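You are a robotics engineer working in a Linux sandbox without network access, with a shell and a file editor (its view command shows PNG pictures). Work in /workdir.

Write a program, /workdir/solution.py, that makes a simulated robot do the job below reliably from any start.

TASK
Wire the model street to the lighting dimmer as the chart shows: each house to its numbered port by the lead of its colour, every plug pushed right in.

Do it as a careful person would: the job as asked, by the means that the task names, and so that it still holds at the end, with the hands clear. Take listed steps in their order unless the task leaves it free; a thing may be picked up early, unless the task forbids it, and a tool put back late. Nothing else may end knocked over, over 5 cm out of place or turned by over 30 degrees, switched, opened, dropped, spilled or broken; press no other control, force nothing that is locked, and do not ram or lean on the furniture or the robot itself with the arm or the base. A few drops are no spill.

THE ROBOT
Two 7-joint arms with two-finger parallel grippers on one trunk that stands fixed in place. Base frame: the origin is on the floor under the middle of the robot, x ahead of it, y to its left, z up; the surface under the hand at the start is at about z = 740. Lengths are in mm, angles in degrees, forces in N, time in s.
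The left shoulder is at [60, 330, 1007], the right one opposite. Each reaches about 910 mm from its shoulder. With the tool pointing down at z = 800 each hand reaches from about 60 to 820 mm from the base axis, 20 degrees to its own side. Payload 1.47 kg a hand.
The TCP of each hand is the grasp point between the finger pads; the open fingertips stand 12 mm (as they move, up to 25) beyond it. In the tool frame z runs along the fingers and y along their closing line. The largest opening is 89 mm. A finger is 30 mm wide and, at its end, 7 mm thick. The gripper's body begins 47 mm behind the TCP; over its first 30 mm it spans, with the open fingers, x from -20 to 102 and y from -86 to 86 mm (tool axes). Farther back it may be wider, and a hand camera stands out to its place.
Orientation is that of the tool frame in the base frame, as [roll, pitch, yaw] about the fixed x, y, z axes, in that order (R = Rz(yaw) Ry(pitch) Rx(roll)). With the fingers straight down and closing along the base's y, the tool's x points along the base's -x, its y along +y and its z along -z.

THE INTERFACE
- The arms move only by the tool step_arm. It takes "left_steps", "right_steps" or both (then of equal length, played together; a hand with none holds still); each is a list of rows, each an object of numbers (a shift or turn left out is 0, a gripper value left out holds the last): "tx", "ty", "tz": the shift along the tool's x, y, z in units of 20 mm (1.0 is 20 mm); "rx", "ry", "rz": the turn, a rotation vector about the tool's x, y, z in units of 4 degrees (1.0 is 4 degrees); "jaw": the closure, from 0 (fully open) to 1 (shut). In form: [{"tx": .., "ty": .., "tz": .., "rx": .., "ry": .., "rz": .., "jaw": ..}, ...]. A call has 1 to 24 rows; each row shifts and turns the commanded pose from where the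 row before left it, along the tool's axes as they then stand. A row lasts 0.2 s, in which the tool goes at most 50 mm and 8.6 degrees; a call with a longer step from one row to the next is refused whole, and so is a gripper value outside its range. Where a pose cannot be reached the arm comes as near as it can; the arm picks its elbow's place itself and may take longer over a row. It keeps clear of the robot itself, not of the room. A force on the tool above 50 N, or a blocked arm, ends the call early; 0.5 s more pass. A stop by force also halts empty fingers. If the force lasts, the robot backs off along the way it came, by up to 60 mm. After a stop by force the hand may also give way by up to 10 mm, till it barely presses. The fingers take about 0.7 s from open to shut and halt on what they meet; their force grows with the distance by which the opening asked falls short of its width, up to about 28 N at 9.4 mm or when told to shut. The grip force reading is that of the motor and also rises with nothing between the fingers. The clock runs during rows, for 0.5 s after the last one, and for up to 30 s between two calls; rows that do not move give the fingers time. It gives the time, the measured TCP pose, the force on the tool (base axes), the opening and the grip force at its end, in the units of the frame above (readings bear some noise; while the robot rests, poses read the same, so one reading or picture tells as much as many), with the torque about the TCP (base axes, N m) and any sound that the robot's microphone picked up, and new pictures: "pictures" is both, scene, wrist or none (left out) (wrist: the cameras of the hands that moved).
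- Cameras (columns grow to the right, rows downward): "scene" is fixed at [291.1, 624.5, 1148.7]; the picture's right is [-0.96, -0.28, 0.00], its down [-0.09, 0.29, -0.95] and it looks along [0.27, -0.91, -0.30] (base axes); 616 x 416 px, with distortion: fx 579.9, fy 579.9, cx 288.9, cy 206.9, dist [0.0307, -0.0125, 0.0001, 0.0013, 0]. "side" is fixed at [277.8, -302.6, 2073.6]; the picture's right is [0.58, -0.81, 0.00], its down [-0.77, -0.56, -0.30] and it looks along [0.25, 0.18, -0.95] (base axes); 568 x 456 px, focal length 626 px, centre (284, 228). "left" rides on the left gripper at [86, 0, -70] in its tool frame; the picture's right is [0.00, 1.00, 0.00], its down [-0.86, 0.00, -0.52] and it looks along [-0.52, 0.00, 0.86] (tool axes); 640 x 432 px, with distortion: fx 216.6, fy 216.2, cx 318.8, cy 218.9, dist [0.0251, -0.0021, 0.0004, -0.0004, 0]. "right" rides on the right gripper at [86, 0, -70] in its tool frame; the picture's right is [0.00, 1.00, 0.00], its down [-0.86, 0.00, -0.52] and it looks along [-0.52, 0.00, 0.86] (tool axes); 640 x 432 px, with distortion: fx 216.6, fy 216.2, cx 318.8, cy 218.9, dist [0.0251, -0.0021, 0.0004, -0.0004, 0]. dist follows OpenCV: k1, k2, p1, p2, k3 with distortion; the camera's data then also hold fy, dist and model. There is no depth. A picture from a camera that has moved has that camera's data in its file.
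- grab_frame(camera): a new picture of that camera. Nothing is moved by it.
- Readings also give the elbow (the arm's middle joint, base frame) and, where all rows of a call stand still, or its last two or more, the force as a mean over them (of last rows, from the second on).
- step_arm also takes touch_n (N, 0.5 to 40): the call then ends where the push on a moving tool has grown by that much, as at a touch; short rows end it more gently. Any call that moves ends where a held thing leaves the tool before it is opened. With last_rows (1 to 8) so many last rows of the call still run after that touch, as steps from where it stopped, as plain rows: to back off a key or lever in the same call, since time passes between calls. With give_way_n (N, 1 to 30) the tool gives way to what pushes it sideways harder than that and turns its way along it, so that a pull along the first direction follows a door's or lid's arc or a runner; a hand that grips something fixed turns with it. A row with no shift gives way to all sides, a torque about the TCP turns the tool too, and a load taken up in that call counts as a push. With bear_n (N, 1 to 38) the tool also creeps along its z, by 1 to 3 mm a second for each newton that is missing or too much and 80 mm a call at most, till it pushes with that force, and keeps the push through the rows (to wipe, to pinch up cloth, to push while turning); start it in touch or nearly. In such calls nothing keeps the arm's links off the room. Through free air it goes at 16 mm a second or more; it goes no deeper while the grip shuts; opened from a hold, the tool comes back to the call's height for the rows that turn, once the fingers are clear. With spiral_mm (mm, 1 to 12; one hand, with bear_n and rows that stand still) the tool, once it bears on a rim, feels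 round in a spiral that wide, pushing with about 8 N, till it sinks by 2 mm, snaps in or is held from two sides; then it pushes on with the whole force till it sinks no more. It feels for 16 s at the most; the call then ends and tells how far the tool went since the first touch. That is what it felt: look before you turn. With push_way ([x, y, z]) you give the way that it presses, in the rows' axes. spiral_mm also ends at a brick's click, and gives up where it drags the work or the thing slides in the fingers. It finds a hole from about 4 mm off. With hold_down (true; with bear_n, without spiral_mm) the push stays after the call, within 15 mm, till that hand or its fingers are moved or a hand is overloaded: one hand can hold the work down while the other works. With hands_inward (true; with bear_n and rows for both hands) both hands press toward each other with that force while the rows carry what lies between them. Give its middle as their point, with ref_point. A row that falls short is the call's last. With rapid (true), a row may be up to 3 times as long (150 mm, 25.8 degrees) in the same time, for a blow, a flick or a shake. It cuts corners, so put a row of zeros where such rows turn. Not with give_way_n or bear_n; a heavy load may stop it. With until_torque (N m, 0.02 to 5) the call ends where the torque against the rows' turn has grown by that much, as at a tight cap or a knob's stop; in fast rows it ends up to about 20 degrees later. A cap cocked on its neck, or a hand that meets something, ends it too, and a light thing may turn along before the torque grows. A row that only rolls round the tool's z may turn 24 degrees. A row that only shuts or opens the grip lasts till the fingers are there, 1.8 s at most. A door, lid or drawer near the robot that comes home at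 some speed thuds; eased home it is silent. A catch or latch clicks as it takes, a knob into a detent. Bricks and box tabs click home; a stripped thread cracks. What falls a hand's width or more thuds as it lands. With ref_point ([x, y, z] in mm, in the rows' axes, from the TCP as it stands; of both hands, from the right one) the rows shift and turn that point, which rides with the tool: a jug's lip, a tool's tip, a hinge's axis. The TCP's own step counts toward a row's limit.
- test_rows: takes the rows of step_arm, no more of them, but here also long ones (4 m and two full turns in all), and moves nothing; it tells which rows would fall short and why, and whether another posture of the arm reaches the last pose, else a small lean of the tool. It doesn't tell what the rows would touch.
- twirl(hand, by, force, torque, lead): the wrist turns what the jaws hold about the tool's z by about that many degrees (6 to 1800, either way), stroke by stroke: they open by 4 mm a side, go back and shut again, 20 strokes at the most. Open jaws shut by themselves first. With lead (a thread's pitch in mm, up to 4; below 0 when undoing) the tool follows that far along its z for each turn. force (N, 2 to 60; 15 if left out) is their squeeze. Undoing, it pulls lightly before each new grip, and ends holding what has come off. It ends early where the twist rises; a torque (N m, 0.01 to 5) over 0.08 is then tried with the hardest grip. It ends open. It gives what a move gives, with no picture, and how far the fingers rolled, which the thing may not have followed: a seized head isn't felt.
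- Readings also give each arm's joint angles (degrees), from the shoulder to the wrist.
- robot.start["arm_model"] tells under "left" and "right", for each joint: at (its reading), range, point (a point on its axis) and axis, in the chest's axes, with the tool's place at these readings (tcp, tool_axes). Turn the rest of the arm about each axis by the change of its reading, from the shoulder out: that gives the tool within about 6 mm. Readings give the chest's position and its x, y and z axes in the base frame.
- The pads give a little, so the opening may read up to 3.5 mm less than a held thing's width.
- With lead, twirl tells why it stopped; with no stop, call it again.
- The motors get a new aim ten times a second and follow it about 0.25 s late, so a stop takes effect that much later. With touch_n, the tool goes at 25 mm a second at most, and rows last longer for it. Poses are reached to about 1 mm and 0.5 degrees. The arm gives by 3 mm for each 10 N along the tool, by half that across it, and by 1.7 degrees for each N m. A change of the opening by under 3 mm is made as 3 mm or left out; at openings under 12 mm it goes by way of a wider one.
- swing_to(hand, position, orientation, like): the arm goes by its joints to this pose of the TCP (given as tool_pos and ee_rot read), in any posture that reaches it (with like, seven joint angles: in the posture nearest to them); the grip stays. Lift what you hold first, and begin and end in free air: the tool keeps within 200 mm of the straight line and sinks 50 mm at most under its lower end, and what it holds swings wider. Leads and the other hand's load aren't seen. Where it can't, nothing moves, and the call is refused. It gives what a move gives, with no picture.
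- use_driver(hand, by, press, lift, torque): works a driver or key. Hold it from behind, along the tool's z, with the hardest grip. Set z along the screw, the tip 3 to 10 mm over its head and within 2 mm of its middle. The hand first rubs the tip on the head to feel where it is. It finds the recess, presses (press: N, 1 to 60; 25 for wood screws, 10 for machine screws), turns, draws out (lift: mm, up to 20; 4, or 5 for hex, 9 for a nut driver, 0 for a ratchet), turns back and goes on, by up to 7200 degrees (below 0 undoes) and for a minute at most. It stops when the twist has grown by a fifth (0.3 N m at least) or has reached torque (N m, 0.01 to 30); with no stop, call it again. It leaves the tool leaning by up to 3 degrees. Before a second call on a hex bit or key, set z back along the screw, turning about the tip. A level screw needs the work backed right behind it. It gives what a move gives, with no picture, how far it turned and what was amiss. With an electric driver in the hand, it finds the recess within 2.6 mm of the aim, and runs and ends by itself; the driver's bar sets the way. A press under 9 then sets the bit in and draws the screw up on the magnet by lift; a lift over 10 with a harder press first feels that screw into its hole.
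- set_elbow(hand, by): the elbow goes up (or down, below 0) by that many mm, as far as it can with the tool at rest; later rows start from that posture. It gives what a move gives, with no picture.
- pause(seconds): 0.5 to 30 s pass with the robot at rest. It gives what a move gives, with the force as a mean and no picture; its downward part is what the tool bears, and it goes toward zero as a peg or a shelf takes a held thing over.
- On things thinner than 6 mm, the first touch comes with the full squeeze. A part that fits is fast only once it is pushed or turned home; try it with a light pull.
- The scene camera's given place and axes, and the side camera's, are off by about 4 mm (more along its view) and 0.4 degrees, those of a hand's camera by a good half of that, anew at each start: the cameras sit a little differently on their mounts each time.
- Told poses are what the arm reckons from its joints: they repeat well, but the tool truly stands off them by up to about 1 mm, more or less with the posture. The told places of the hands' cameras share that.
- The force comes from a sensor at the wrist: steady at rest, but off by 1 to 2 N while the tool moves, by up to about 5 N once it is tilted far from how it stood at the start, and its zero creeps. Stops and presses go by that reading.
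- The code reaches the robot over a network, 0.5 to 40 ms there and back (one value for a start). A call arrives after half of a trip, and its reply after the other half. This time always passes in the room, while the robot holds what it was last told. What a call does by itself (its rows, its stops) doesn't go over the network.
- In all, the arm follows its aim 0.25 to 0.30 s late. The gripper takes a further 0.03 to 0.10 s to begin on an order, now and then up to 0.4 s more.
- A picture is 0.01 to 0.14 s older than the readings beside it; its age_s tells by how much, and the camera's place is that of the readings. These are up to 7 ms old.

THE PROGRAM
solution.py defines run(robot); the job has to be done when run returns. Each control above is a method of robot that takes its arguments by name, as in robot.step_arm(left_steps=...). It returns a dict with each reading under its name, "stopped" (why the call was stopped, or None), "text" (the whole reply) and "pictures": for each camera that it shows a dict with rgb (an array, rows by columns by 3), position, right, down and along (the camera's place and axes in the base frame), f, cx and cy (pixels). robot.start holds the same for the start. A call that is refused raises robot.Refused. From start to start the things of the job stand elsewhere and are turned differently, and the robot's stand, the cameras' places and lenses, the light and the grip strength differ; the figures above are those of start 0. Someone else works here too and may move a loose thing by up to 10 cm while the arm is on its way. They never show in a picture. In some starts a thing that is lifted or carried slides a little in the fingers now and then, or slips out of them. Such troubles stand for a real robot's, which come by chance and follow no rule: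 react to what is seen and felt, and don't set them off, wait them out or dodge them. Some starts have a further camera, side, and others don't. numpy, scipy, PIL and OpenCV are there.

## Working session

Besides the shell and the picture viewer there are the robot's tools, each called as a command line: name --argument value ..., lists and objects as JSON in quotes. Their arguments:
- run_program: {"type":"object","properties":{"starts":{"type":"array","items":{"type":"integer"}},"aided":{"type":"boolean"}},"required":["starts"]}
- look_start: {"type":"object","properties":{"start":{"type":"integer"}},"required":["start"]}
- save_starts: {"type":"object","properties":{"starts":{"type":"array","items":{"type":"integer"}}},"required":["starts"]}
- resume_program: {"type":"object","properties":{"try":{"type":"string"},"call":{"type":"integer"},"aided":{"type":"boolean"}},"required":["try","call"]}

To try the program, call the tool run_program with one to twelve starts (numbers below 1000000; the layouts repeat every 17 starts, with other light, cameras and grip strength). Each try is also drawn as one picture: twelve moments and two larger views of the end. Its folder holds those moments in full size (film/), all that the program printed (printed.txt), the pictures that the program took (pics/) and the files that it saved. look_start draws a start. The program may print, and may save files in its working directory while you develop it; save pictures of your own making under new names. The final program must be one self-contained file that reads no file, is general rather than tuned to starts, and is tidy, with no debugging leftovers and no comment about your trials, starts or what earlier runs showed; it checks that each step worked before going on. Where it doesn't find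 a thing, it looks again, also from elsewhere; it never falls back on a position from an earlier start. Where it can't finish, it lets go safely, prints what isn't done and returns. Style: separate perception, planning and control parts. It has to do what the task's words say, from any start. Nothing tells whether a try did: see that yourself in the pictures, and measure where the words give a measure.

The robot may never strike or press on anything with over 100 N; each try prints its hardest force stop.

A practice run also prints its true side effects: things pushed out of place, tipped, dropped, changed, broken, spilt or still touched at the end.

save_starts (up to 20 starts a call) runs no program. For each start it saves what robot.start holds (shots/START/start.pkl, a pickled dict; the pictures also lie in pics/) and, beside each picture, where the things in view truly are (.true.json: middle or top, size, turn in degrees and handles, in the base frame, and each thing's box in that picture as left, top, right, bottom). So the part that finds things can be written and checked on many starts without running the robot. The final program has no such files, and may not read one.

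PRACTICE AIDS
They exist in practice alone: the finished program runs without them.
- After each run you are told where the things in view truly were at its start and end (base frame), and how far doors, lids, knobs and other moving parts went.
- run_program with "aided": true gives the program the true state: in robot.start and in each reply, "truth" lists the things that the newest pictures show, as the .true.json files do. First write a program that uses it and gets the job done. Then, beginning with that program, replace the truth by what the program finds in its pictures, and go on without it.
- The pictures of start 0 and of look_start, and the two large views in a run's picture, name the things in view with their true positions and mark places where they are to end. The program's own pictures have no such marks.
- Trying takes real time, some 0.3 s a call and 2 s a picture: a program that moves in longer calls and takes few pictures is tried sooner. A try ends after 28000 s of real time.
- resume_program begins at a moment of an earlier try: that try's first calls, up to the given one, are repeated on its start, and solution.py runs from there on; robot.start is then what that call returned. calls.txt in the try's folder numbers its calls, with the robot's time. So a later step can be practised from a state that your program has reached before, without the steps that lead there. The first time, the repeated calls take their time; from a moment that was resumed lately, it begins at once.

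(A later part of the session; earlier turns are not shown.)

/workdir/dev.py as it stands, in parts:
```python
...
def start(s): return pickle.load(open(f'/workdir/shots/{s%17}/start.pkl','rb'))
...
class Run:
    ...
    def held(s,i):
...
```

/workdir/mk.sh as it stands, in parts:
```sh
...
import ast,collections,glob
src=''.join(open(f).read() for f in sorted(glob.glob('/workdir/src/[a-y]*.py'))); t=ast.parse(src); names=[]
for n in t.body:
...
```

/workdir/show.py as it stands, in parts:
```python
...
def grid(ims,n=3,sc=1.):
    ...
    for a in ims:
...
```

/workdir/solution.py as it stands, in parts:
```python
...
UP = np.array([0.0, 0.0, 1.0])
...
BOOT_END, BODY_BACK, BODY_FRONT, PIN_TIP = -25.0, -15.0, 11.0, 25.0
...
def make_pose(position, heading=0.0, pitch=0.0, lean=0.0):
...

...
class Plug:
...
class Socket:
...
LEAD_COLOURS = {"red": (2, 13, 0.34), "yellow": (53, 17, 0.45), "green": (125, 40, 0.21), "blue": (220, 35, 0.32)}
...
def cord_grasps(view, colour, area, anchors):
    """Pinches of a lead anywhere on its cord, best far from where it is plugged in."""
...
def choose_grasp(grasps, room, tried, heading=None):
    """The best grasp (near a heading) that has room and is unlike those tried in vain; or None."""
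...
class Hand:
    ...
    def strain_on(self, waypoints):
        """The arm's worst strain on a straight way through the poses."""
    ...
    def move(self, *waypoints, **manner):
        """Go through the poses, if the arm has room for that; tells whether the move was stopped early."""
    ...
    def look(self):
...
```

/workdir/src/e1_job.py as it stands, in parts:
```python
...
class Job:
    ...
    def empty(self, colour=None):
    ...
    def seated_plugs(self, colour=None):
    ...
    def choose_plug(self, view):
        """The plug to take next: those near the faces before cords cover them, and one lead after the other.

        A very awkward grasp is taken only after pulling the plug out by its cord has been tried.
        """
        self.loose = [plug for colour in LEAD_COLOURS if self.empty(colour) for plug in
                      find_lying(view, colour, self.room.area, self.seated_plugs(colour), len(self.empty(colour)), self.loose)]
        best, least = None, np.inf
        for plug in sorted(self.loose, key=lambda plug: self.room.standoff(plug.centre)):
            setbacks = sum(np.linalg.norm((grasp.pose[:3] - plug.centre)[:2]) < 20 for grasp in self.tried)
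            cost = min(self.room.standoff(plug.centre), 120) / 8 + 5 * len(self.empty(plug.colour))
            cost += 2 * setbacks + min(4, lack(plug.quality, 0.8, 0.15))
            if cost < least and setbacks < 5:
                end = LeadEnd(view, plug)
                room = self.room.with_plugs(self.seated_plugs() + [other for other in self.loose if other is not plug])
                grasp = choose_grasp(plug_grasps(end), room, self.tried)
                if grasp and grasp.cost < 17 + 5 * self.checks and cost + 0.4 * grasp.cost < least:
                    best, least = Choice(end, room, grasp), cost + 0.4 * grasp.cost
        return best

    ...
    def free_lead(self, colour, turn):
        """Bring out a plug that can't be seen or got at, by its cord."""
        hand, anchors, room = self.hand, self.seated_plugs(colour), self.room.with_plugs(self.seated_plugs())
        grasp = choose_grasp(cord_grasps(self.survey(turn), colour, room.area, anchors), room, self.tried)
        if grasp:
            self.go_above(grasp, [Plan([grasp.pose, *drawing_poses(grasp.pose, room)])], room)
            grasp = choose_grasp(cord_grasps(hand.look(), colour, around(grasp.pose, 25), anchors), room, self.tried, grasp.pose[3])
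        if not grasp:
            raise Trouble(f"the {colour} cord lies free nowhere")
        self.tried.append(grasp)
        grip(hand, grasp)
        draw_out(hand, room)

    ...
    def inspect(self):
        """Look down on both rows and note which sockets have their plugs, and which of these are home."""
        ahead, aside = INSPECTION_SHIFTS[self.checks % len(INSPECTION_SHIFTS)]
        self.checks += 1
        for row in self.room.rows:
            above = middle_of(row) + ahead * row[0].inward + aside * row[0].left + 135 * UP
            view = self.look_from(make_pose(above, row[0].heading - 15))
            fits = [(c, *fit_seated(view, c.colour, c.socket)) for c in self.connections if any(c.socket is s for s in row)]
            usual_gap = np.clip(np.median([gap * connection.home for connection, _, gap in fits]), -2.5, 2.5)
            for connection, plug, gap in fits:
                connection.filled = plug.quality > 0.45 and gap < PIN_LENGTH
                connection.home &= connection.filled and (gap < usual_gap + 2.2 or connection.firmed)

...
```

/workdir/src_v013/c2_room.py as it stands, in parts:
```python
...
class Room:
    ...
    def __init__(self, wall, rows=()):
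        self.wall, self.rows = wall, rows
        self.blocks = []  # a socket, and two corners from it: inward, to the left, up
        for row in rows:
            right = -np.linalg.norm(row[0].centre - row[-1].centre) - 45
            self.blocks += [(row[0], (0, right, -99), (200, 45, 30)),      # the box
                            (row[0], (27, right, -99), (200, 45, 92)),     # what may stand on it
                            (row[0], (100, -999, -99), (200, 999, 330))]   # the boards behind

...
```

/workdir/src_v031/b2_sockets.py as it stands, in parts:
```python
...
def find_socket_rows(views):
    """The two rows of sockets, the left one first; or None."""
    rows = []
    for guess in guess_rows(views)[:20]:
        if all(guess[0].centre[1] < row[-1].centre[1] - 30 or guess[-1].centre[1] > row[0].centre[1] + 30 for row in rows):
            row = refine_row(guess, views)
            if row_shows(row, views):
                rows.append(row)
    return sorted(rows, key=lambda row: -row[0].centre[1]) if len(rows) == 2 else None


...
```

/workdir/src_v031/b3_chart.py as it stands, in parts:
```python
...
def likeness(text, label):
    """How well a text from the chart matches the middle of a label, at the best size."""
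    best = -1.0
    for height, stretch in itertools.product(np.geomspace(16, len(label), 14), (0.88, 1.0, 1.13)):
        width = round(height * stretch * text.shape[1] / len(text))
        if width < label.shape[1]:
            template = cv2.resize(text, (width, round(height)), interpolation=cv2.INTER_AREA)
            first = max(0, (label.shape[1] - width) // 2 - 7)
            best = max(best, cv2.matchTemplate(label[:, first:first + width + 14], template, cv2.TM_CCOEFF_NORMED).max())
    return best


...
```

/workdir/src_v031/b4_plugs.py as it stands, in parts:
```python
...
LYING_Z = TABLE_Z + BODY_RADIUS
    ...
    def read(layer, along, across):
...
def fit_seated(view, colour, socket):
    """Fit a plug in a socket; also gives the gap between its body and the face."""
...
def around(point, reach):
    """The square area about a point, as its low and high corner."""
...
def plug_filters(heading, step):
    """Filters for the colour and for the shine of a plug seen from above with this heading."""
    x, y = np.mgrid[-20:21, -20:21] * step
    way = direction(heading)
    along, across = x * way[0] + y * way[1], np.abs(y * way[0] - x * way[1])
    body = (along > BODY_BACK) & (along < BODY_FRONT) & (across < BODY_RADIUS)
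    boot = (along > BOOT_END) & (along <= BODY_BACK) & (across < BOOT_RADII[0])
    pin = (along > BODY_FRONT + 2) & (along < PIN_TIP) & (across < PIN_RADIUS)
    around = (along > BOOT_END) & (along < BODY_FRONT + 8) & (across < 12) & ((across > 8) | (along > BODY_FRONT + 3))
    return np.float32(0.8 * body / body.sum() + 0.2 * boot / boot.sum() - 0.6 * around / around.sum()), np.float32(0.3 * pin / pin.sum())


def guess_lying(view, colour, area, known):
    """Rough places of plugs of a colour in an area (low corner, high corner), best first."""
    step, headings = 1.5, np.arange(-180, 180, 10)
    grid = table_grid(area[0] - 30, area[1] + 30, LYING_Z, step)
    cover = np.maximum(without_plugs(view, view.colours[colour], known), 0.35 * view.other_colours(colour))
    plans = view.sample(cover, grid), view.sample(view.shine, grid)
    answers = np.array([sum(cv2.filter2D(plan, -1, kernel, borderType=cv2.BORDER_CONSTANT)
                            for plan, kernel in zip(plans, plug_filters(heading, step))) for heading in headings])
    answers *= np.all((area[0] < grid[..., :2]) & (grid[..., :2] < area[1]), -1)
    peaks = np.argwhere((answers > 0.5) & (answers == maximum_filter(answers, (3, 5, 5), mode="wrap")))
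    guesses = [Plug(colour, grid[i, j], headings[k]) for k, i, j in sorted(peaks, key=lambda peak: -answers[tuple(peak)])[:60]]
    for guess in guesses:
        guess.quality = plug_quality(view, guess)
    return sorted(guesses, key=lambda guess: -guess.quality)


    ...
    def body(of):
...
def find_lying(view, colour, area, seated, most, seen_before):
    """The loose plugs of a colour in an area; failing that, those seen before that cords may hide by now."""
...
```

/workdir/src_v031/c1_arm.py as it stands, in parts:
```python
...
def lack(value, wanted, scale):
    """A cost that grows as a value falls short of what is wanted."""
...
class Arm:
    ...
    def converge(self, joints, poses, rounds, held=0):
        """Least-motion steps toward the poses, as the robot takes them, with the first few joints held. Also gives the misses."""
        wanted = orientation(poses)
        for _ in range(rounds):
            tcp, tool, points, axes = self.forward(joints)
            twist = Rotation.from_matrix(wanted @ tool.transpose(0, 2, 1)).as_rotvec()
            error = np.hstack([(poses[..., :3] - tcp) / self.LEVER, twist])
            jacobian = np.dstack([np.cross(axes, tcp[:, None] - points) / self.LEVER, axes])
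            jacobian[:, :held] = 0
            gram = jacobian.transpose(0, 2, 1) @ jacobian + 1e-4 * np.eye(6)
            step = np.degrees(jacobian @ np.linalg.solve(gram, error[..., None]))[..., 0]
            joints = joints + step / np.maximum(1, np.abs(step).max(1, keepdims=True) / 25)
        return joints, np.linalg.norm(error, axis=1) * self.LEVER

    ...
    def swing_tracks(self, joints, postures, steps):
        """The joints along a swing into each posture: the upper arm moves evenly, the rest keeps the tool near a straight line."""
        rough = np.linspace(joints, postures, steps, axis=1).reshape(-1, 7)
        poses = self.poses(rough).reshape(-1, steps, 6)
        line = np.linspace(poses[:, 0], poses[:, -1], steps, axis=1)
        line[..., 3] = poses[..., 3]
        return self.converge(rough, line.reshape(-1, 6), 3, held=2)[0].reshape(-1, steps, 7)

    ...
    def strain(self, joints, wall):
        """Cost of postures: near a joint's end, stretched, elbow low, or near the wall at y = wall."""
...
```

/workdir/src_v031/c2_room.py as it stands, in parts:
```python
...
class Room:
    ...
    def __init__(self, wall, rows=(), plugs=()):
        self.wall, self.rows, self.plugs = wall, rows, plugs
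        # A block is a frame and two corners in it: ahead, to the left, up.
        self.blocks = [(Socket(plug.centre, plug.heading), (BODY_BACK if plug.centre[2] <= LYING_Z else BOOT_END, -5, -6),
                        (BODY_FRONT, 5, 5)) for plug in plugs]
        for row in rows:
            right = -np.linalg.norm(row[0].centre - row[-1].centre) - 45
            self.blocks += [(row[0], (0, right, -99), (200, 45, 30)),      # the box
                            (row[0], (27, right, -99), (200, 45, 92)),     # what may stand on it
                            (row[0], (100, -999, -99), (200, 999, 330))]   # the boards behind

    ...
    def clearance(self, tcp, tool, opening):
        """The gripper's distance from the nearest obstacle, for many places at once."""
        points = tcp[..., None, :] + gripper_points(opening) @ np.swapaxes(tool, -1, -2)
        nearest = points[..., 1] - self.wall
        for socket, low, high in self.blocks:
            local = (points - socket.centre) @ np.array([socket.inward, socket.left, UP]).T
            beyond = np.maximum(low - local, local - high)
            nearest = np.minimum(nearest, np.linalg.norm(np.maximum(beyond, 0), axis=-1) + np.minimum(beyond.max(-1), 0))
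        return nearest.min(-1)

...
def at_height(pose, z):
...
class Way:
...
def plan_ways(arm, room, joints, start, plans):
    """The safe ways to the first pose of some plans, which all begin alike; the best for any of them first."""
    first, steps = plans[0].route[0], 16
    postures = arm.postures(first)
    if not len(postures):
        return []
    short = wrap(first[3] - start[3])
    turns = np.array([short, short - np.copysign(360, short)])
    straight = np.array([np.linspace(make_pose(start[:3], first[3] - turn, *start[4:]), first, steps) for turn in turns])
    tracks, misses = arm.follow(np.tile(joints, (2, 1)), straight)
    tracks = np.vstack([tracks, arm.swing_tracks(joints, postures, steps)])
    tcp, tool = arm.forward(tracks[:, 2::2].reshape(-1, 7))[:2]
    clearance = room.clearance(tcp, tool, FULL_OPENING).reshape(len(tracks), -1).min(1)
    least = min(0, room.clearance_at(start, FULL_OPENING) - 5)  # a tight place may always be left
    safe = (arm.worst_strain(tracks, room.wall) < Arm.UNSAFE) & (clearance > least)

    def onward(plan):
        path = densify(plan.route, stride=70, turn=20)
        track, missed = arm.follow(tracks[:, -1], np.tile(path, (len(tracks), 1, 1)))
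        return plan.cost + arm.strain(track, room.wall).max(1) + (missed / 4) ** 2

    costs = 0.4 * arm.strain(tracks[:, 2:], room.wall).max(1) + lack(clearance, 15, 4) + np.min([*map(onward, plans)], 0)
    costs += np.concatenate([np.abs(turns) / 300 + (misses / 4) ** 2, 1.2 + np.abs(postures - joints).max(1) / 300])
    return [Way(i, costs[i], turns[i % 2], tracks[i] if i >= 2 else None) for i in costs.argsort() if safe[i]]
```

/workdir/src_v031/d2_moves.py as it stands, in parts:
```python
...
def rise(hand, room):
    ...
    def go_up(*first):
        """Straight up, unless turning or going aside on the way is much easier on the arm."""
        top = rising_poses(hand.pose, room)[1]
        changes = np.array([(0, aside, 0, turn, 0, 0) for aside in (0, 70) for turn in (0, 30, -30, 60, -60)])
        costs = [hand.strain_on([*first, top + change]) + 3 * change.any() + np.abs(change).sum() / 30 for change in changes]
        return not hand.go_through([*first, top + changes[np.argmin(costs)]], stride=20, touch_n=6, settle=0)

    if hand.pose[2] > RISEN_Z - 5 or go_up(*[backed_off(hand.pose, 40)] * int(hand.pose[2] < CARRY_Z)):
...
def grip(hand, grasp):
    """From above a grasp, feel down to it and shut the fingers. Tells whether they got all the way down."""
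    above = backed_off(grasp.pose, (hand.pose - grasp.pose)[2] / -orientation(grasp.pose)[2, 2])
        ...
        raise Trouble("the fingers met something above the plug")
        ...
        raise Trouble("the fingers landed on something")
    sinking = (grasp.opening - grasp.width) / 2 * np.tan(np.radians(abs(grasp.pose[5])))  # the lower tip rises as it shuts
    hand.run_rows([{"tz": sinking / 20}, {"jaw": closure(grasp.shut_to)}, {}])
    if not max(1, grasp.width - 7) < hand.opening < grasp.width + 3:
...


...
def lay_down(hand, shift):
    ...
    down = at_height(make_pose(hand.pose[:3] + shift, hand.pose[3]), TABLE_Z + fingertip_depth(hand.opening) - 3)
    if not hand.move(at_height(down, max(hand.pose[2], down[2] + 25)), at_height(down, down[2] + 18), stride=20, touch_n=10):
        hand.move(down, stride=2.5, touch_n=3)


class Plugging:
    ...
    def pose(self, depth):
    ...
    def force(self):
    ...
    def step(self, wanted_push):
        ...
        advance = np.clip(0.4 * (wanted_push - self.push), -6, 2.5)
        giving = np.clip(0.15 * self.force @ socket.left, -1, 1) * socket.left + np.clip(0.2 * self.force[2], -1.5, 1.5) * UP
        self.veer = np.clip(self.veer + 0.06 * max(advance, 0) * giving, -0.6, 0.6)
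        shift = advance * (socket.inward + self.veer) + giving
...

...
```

```bash
cd /workdir && rm -rf src_v032pre && cp -r src src_v032pre && python3 - <<'P'
import re
def sub(f, old, new):
    p='/workdir/src/'+f; s=open(p).read()
    assert s.count(old)==1,(f,old,s.count(old))
    open(p,'w').write(s.replace(old,new))

sub('b2_sockets.py','''        if all(guess[0].centre[1] < row[-1].centre[1] - 30 or guess[-1].centre[1] > row[0].centre[1] + 30 for row in rows):
''','''        left, right = guess[0].centre[1], guess[-1].centre[1]
        if all(left < row[-1].centre[1] - 30 or right > row[0].centre[1] + 30 for row in rows):
''')
sub('b3_chart.py','''            best = max(best, cv2.matchTemplate(label[:, first:first + width + 14], template, cv2.TM_CCOEFF_NORMED).max())
''','''            match = cv2.matchTemplate(label[:, first:first + width + 14], template, cv2.TM_CCOEFF_NORMED)
            best = max(best, match.max())
''')
sub('b4_plugs.py','''    around = (along > BOOT_END) & (along < BODY_FRONT + 8) & (across < 12) & ((across > 8) | (along > BODY_FRONT + 3))
    return np.float32(0.8 * body / body.sum() + 0.2 * boot / boot.sum() - 0.6 * around / around.sum()), np.float32(0.3 * pin / pin.sum())
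''','''    bare = (along > BOOT_END) & (along < BODY_FRONT + 8) & (across < 12) & ((across > 8) | (along > BODY_FRONT + 3))
    return (np.float32(0.8 * body / body.sum() + 0.2 * boot / boot.sum() - 0.6 * bare / bare.sum()),
            np.float32(0.3 * pin / pin.sum()))
''')
sub('b4_plugs.py','''    guesses = [Plug(colour, grid[i, j], headings[k]) for k, i, j in sorted(peaks, key=lambda peak: -answers[tuple(peak)])[:60]]
''','''    peaks = sorted(peaks, key=lambda peak: -answers[tuple(peak)])[:60]
    guesses = [Plug(colour, grid[i, j], headings[k]) for k, i, j in peaks]
''')
sub('c1_arm.py','''        """Least-motion steps toward the poses, as the robot takes them, with the first few joints held. Also gives the misses."""
''','''        """Least-motion steps toward the poses, with the first few joints held. Gives the joints and the misses."""
''')
sub('c1_arm.py','''        """The joints along a swing into each posture: the upper arm moves evenly, the rest keeps the tool near a straight line."""
''','''        """The joints along a swing into each posture.

        The upper arm moves evenly, and the rest keeps the tool near a straight line.
        """
''')
sub('c2_room.py','''        self.blocks = [(Socket(plug.centre, plug.heading), (BODY_BACK if plug.centre[2] <= LYING_Z else BOOT_END, -5, -6),
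                        (BODY_FRONT, 5, 5)) for plug in plugs]
''','''        self.blocks = []
        for plug in plugs:
            back = BODY_BACK if plug.centre[2] <= LYING_Z else BOOT_END
            self.blocks.append((Socket(plug.centre, plug.heading), (back, -5, -6), (BODY_FRONT, 5, 5)))
''')
sub('c2_room.py','''            nearest = np.minimum(nearest, np.linalg.norm(np.maximum(beyond, 0), axis=-1) + np.minimum(beyond.max(-1), 0))
''','''            distance = np.linalg.norm(np.maximum(beyond, 0), axis=-1) + np.minimum(beyond.max(-1), 0)
            nearest = np.minimum(nearest, distance)
''')
sub('c2_room.py','''    straight = np.array([np.linspace(make_pose(start[:3], first[3] - turn, *start[4:]), first, steps) for turn in turns])
''','''    straight = np.array([np.linspace(make_pose(start[:3], first[3] - turn, *start[4:]), first, steps)
                         for turn in turns])
''')
sub('c2_room.py','''    costs = 0.4 * arm.strain(tracks[:, 2:], room.wall).max(1) + lack(clearance, 15, 4) + np.min([*map(onward, plans)], 0)
''','''    costs = 0.4 * arm.strain(tracks[:, 2:], room.wall).max(1) + lack(clearance, 15, 4)
    costs += np.min([onward(plan) for plan in plans], 0)
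''')
sub('d2_moves.py','''        costs = [hand.strain_on([*first, top + change]) + 3 * change.any() + np.abs(change).sum() / 30 for change in changes]
''','''        costs = [hand.strain_on([*first, top + change]) + 3 * change.any() + np.abs(change).sum() / 30
                 for change in changes]
''')
sub('d2_moves.py','''    sinking = (grasp.opening - grasp.width) / 2 * np.tan(np.radians(abs(grasp.pose[5])))  # the lower tip rises as it shuts
''','''    # On a leaning hand the lower fingertip rises as it shuts.
    sinking = (grasp.opening - grasp.width) / 2 * np.tan(np.radians(abs(grasp.pose[5])))
''')
sub('d2_moves.py','''    if not hand.move(at_height(down, max(hand.pose[2], down[2] + 25)), at_height(down, down[2] + 18), stride=20, touch_n=10):
''','''    over = at_height(down, max(hand.pose[2], down[2] + 25))
    if not hand.move(over, at_height(down, down[2] + 18), stride=20, touch_n=10):
''')
sub('d2_moves.py','''        giving = np.clip(0.15 * self.force @ socket.left, -1, 1) * socket.left + np.clip(0.2 * self.force[2], -1.5, 1.5) * UP
''','''        giving = (np.clip(0.15 * self.force @ socket.left, -1, 1) * socket.left
                  + np.clip(0.2 * self.force[2], -1.5, 1.5) * UP)
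''')
sub('e1_job.py','''        self.loose = [plug for colour in LEAD_COLOURS if self.empty(colour) for plug in
                      find_lying(view, colour, self.room.area, self.seated_plugs(colour), len(self.empty(colour)), self.loose)]
''','''        self.loose = [plug for colour in LEAD_COLOURS if self.empty(colour)
                      for plug in find_lying(view, colour, self.room.area, self.seated_plugs(colour),
                                             len(self.empty(colour)), self.loose)]
''')
sub('e1_job.py','''            grasp = choose_grasp(cord_grasps(hand.look(), colour, around(grasp.pose, 25), anchors), room, self.tried, grasp.pose[3])
''','''            nearby = cord_grasps(hand.look(), colour, around(grasp.pose, 25), anchors)
            grasp = choose_grasp(nearby, room, self.tried, grasp.pose[3])
''')
sub('e1_job.py','''            fits = [(c, *fit_seated(view, c.colour, c.socket)) for c in self.connections if any(c.socket is s for s in row)]
''','''            in_row = [c for c in self.connections if any(c.socket is socket for socket in row)]
            fits = [(c, *fit_seated(view, c.colour, c.socket)) for c in in_row]
''')
P
awk 'length>120{print FILENAME":"FNR": "$0}' src/[a-y]*.py; ./mk.sh final; wc -l solution.py; grep -n "open(\|import \|print(" solution.py; diff -r src_v032pre src | grep -c '^[<>]'
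```

```text
1846 solution.py
11:import itertools
12:from dataclasses import dataclass
13:from functools import cached_property
15:import cv2
16:import numpy as np
17:from scipy.ndimage import gaussian_filter, map_coordinates, maximum_filter
18:from scipy.optimize import least_squares
19:from scipy.spatial.transform import Rotation
1614:                print(f"Trying again: {trouble}.")
1825:                print(f"Trying again: {trouble}.")
1840:        print(f"Giving up: {trouble}.")
1843:        print("Not done: none of the wiring.")
1846:            print(f"Not done: {connection.name}.")
59
```

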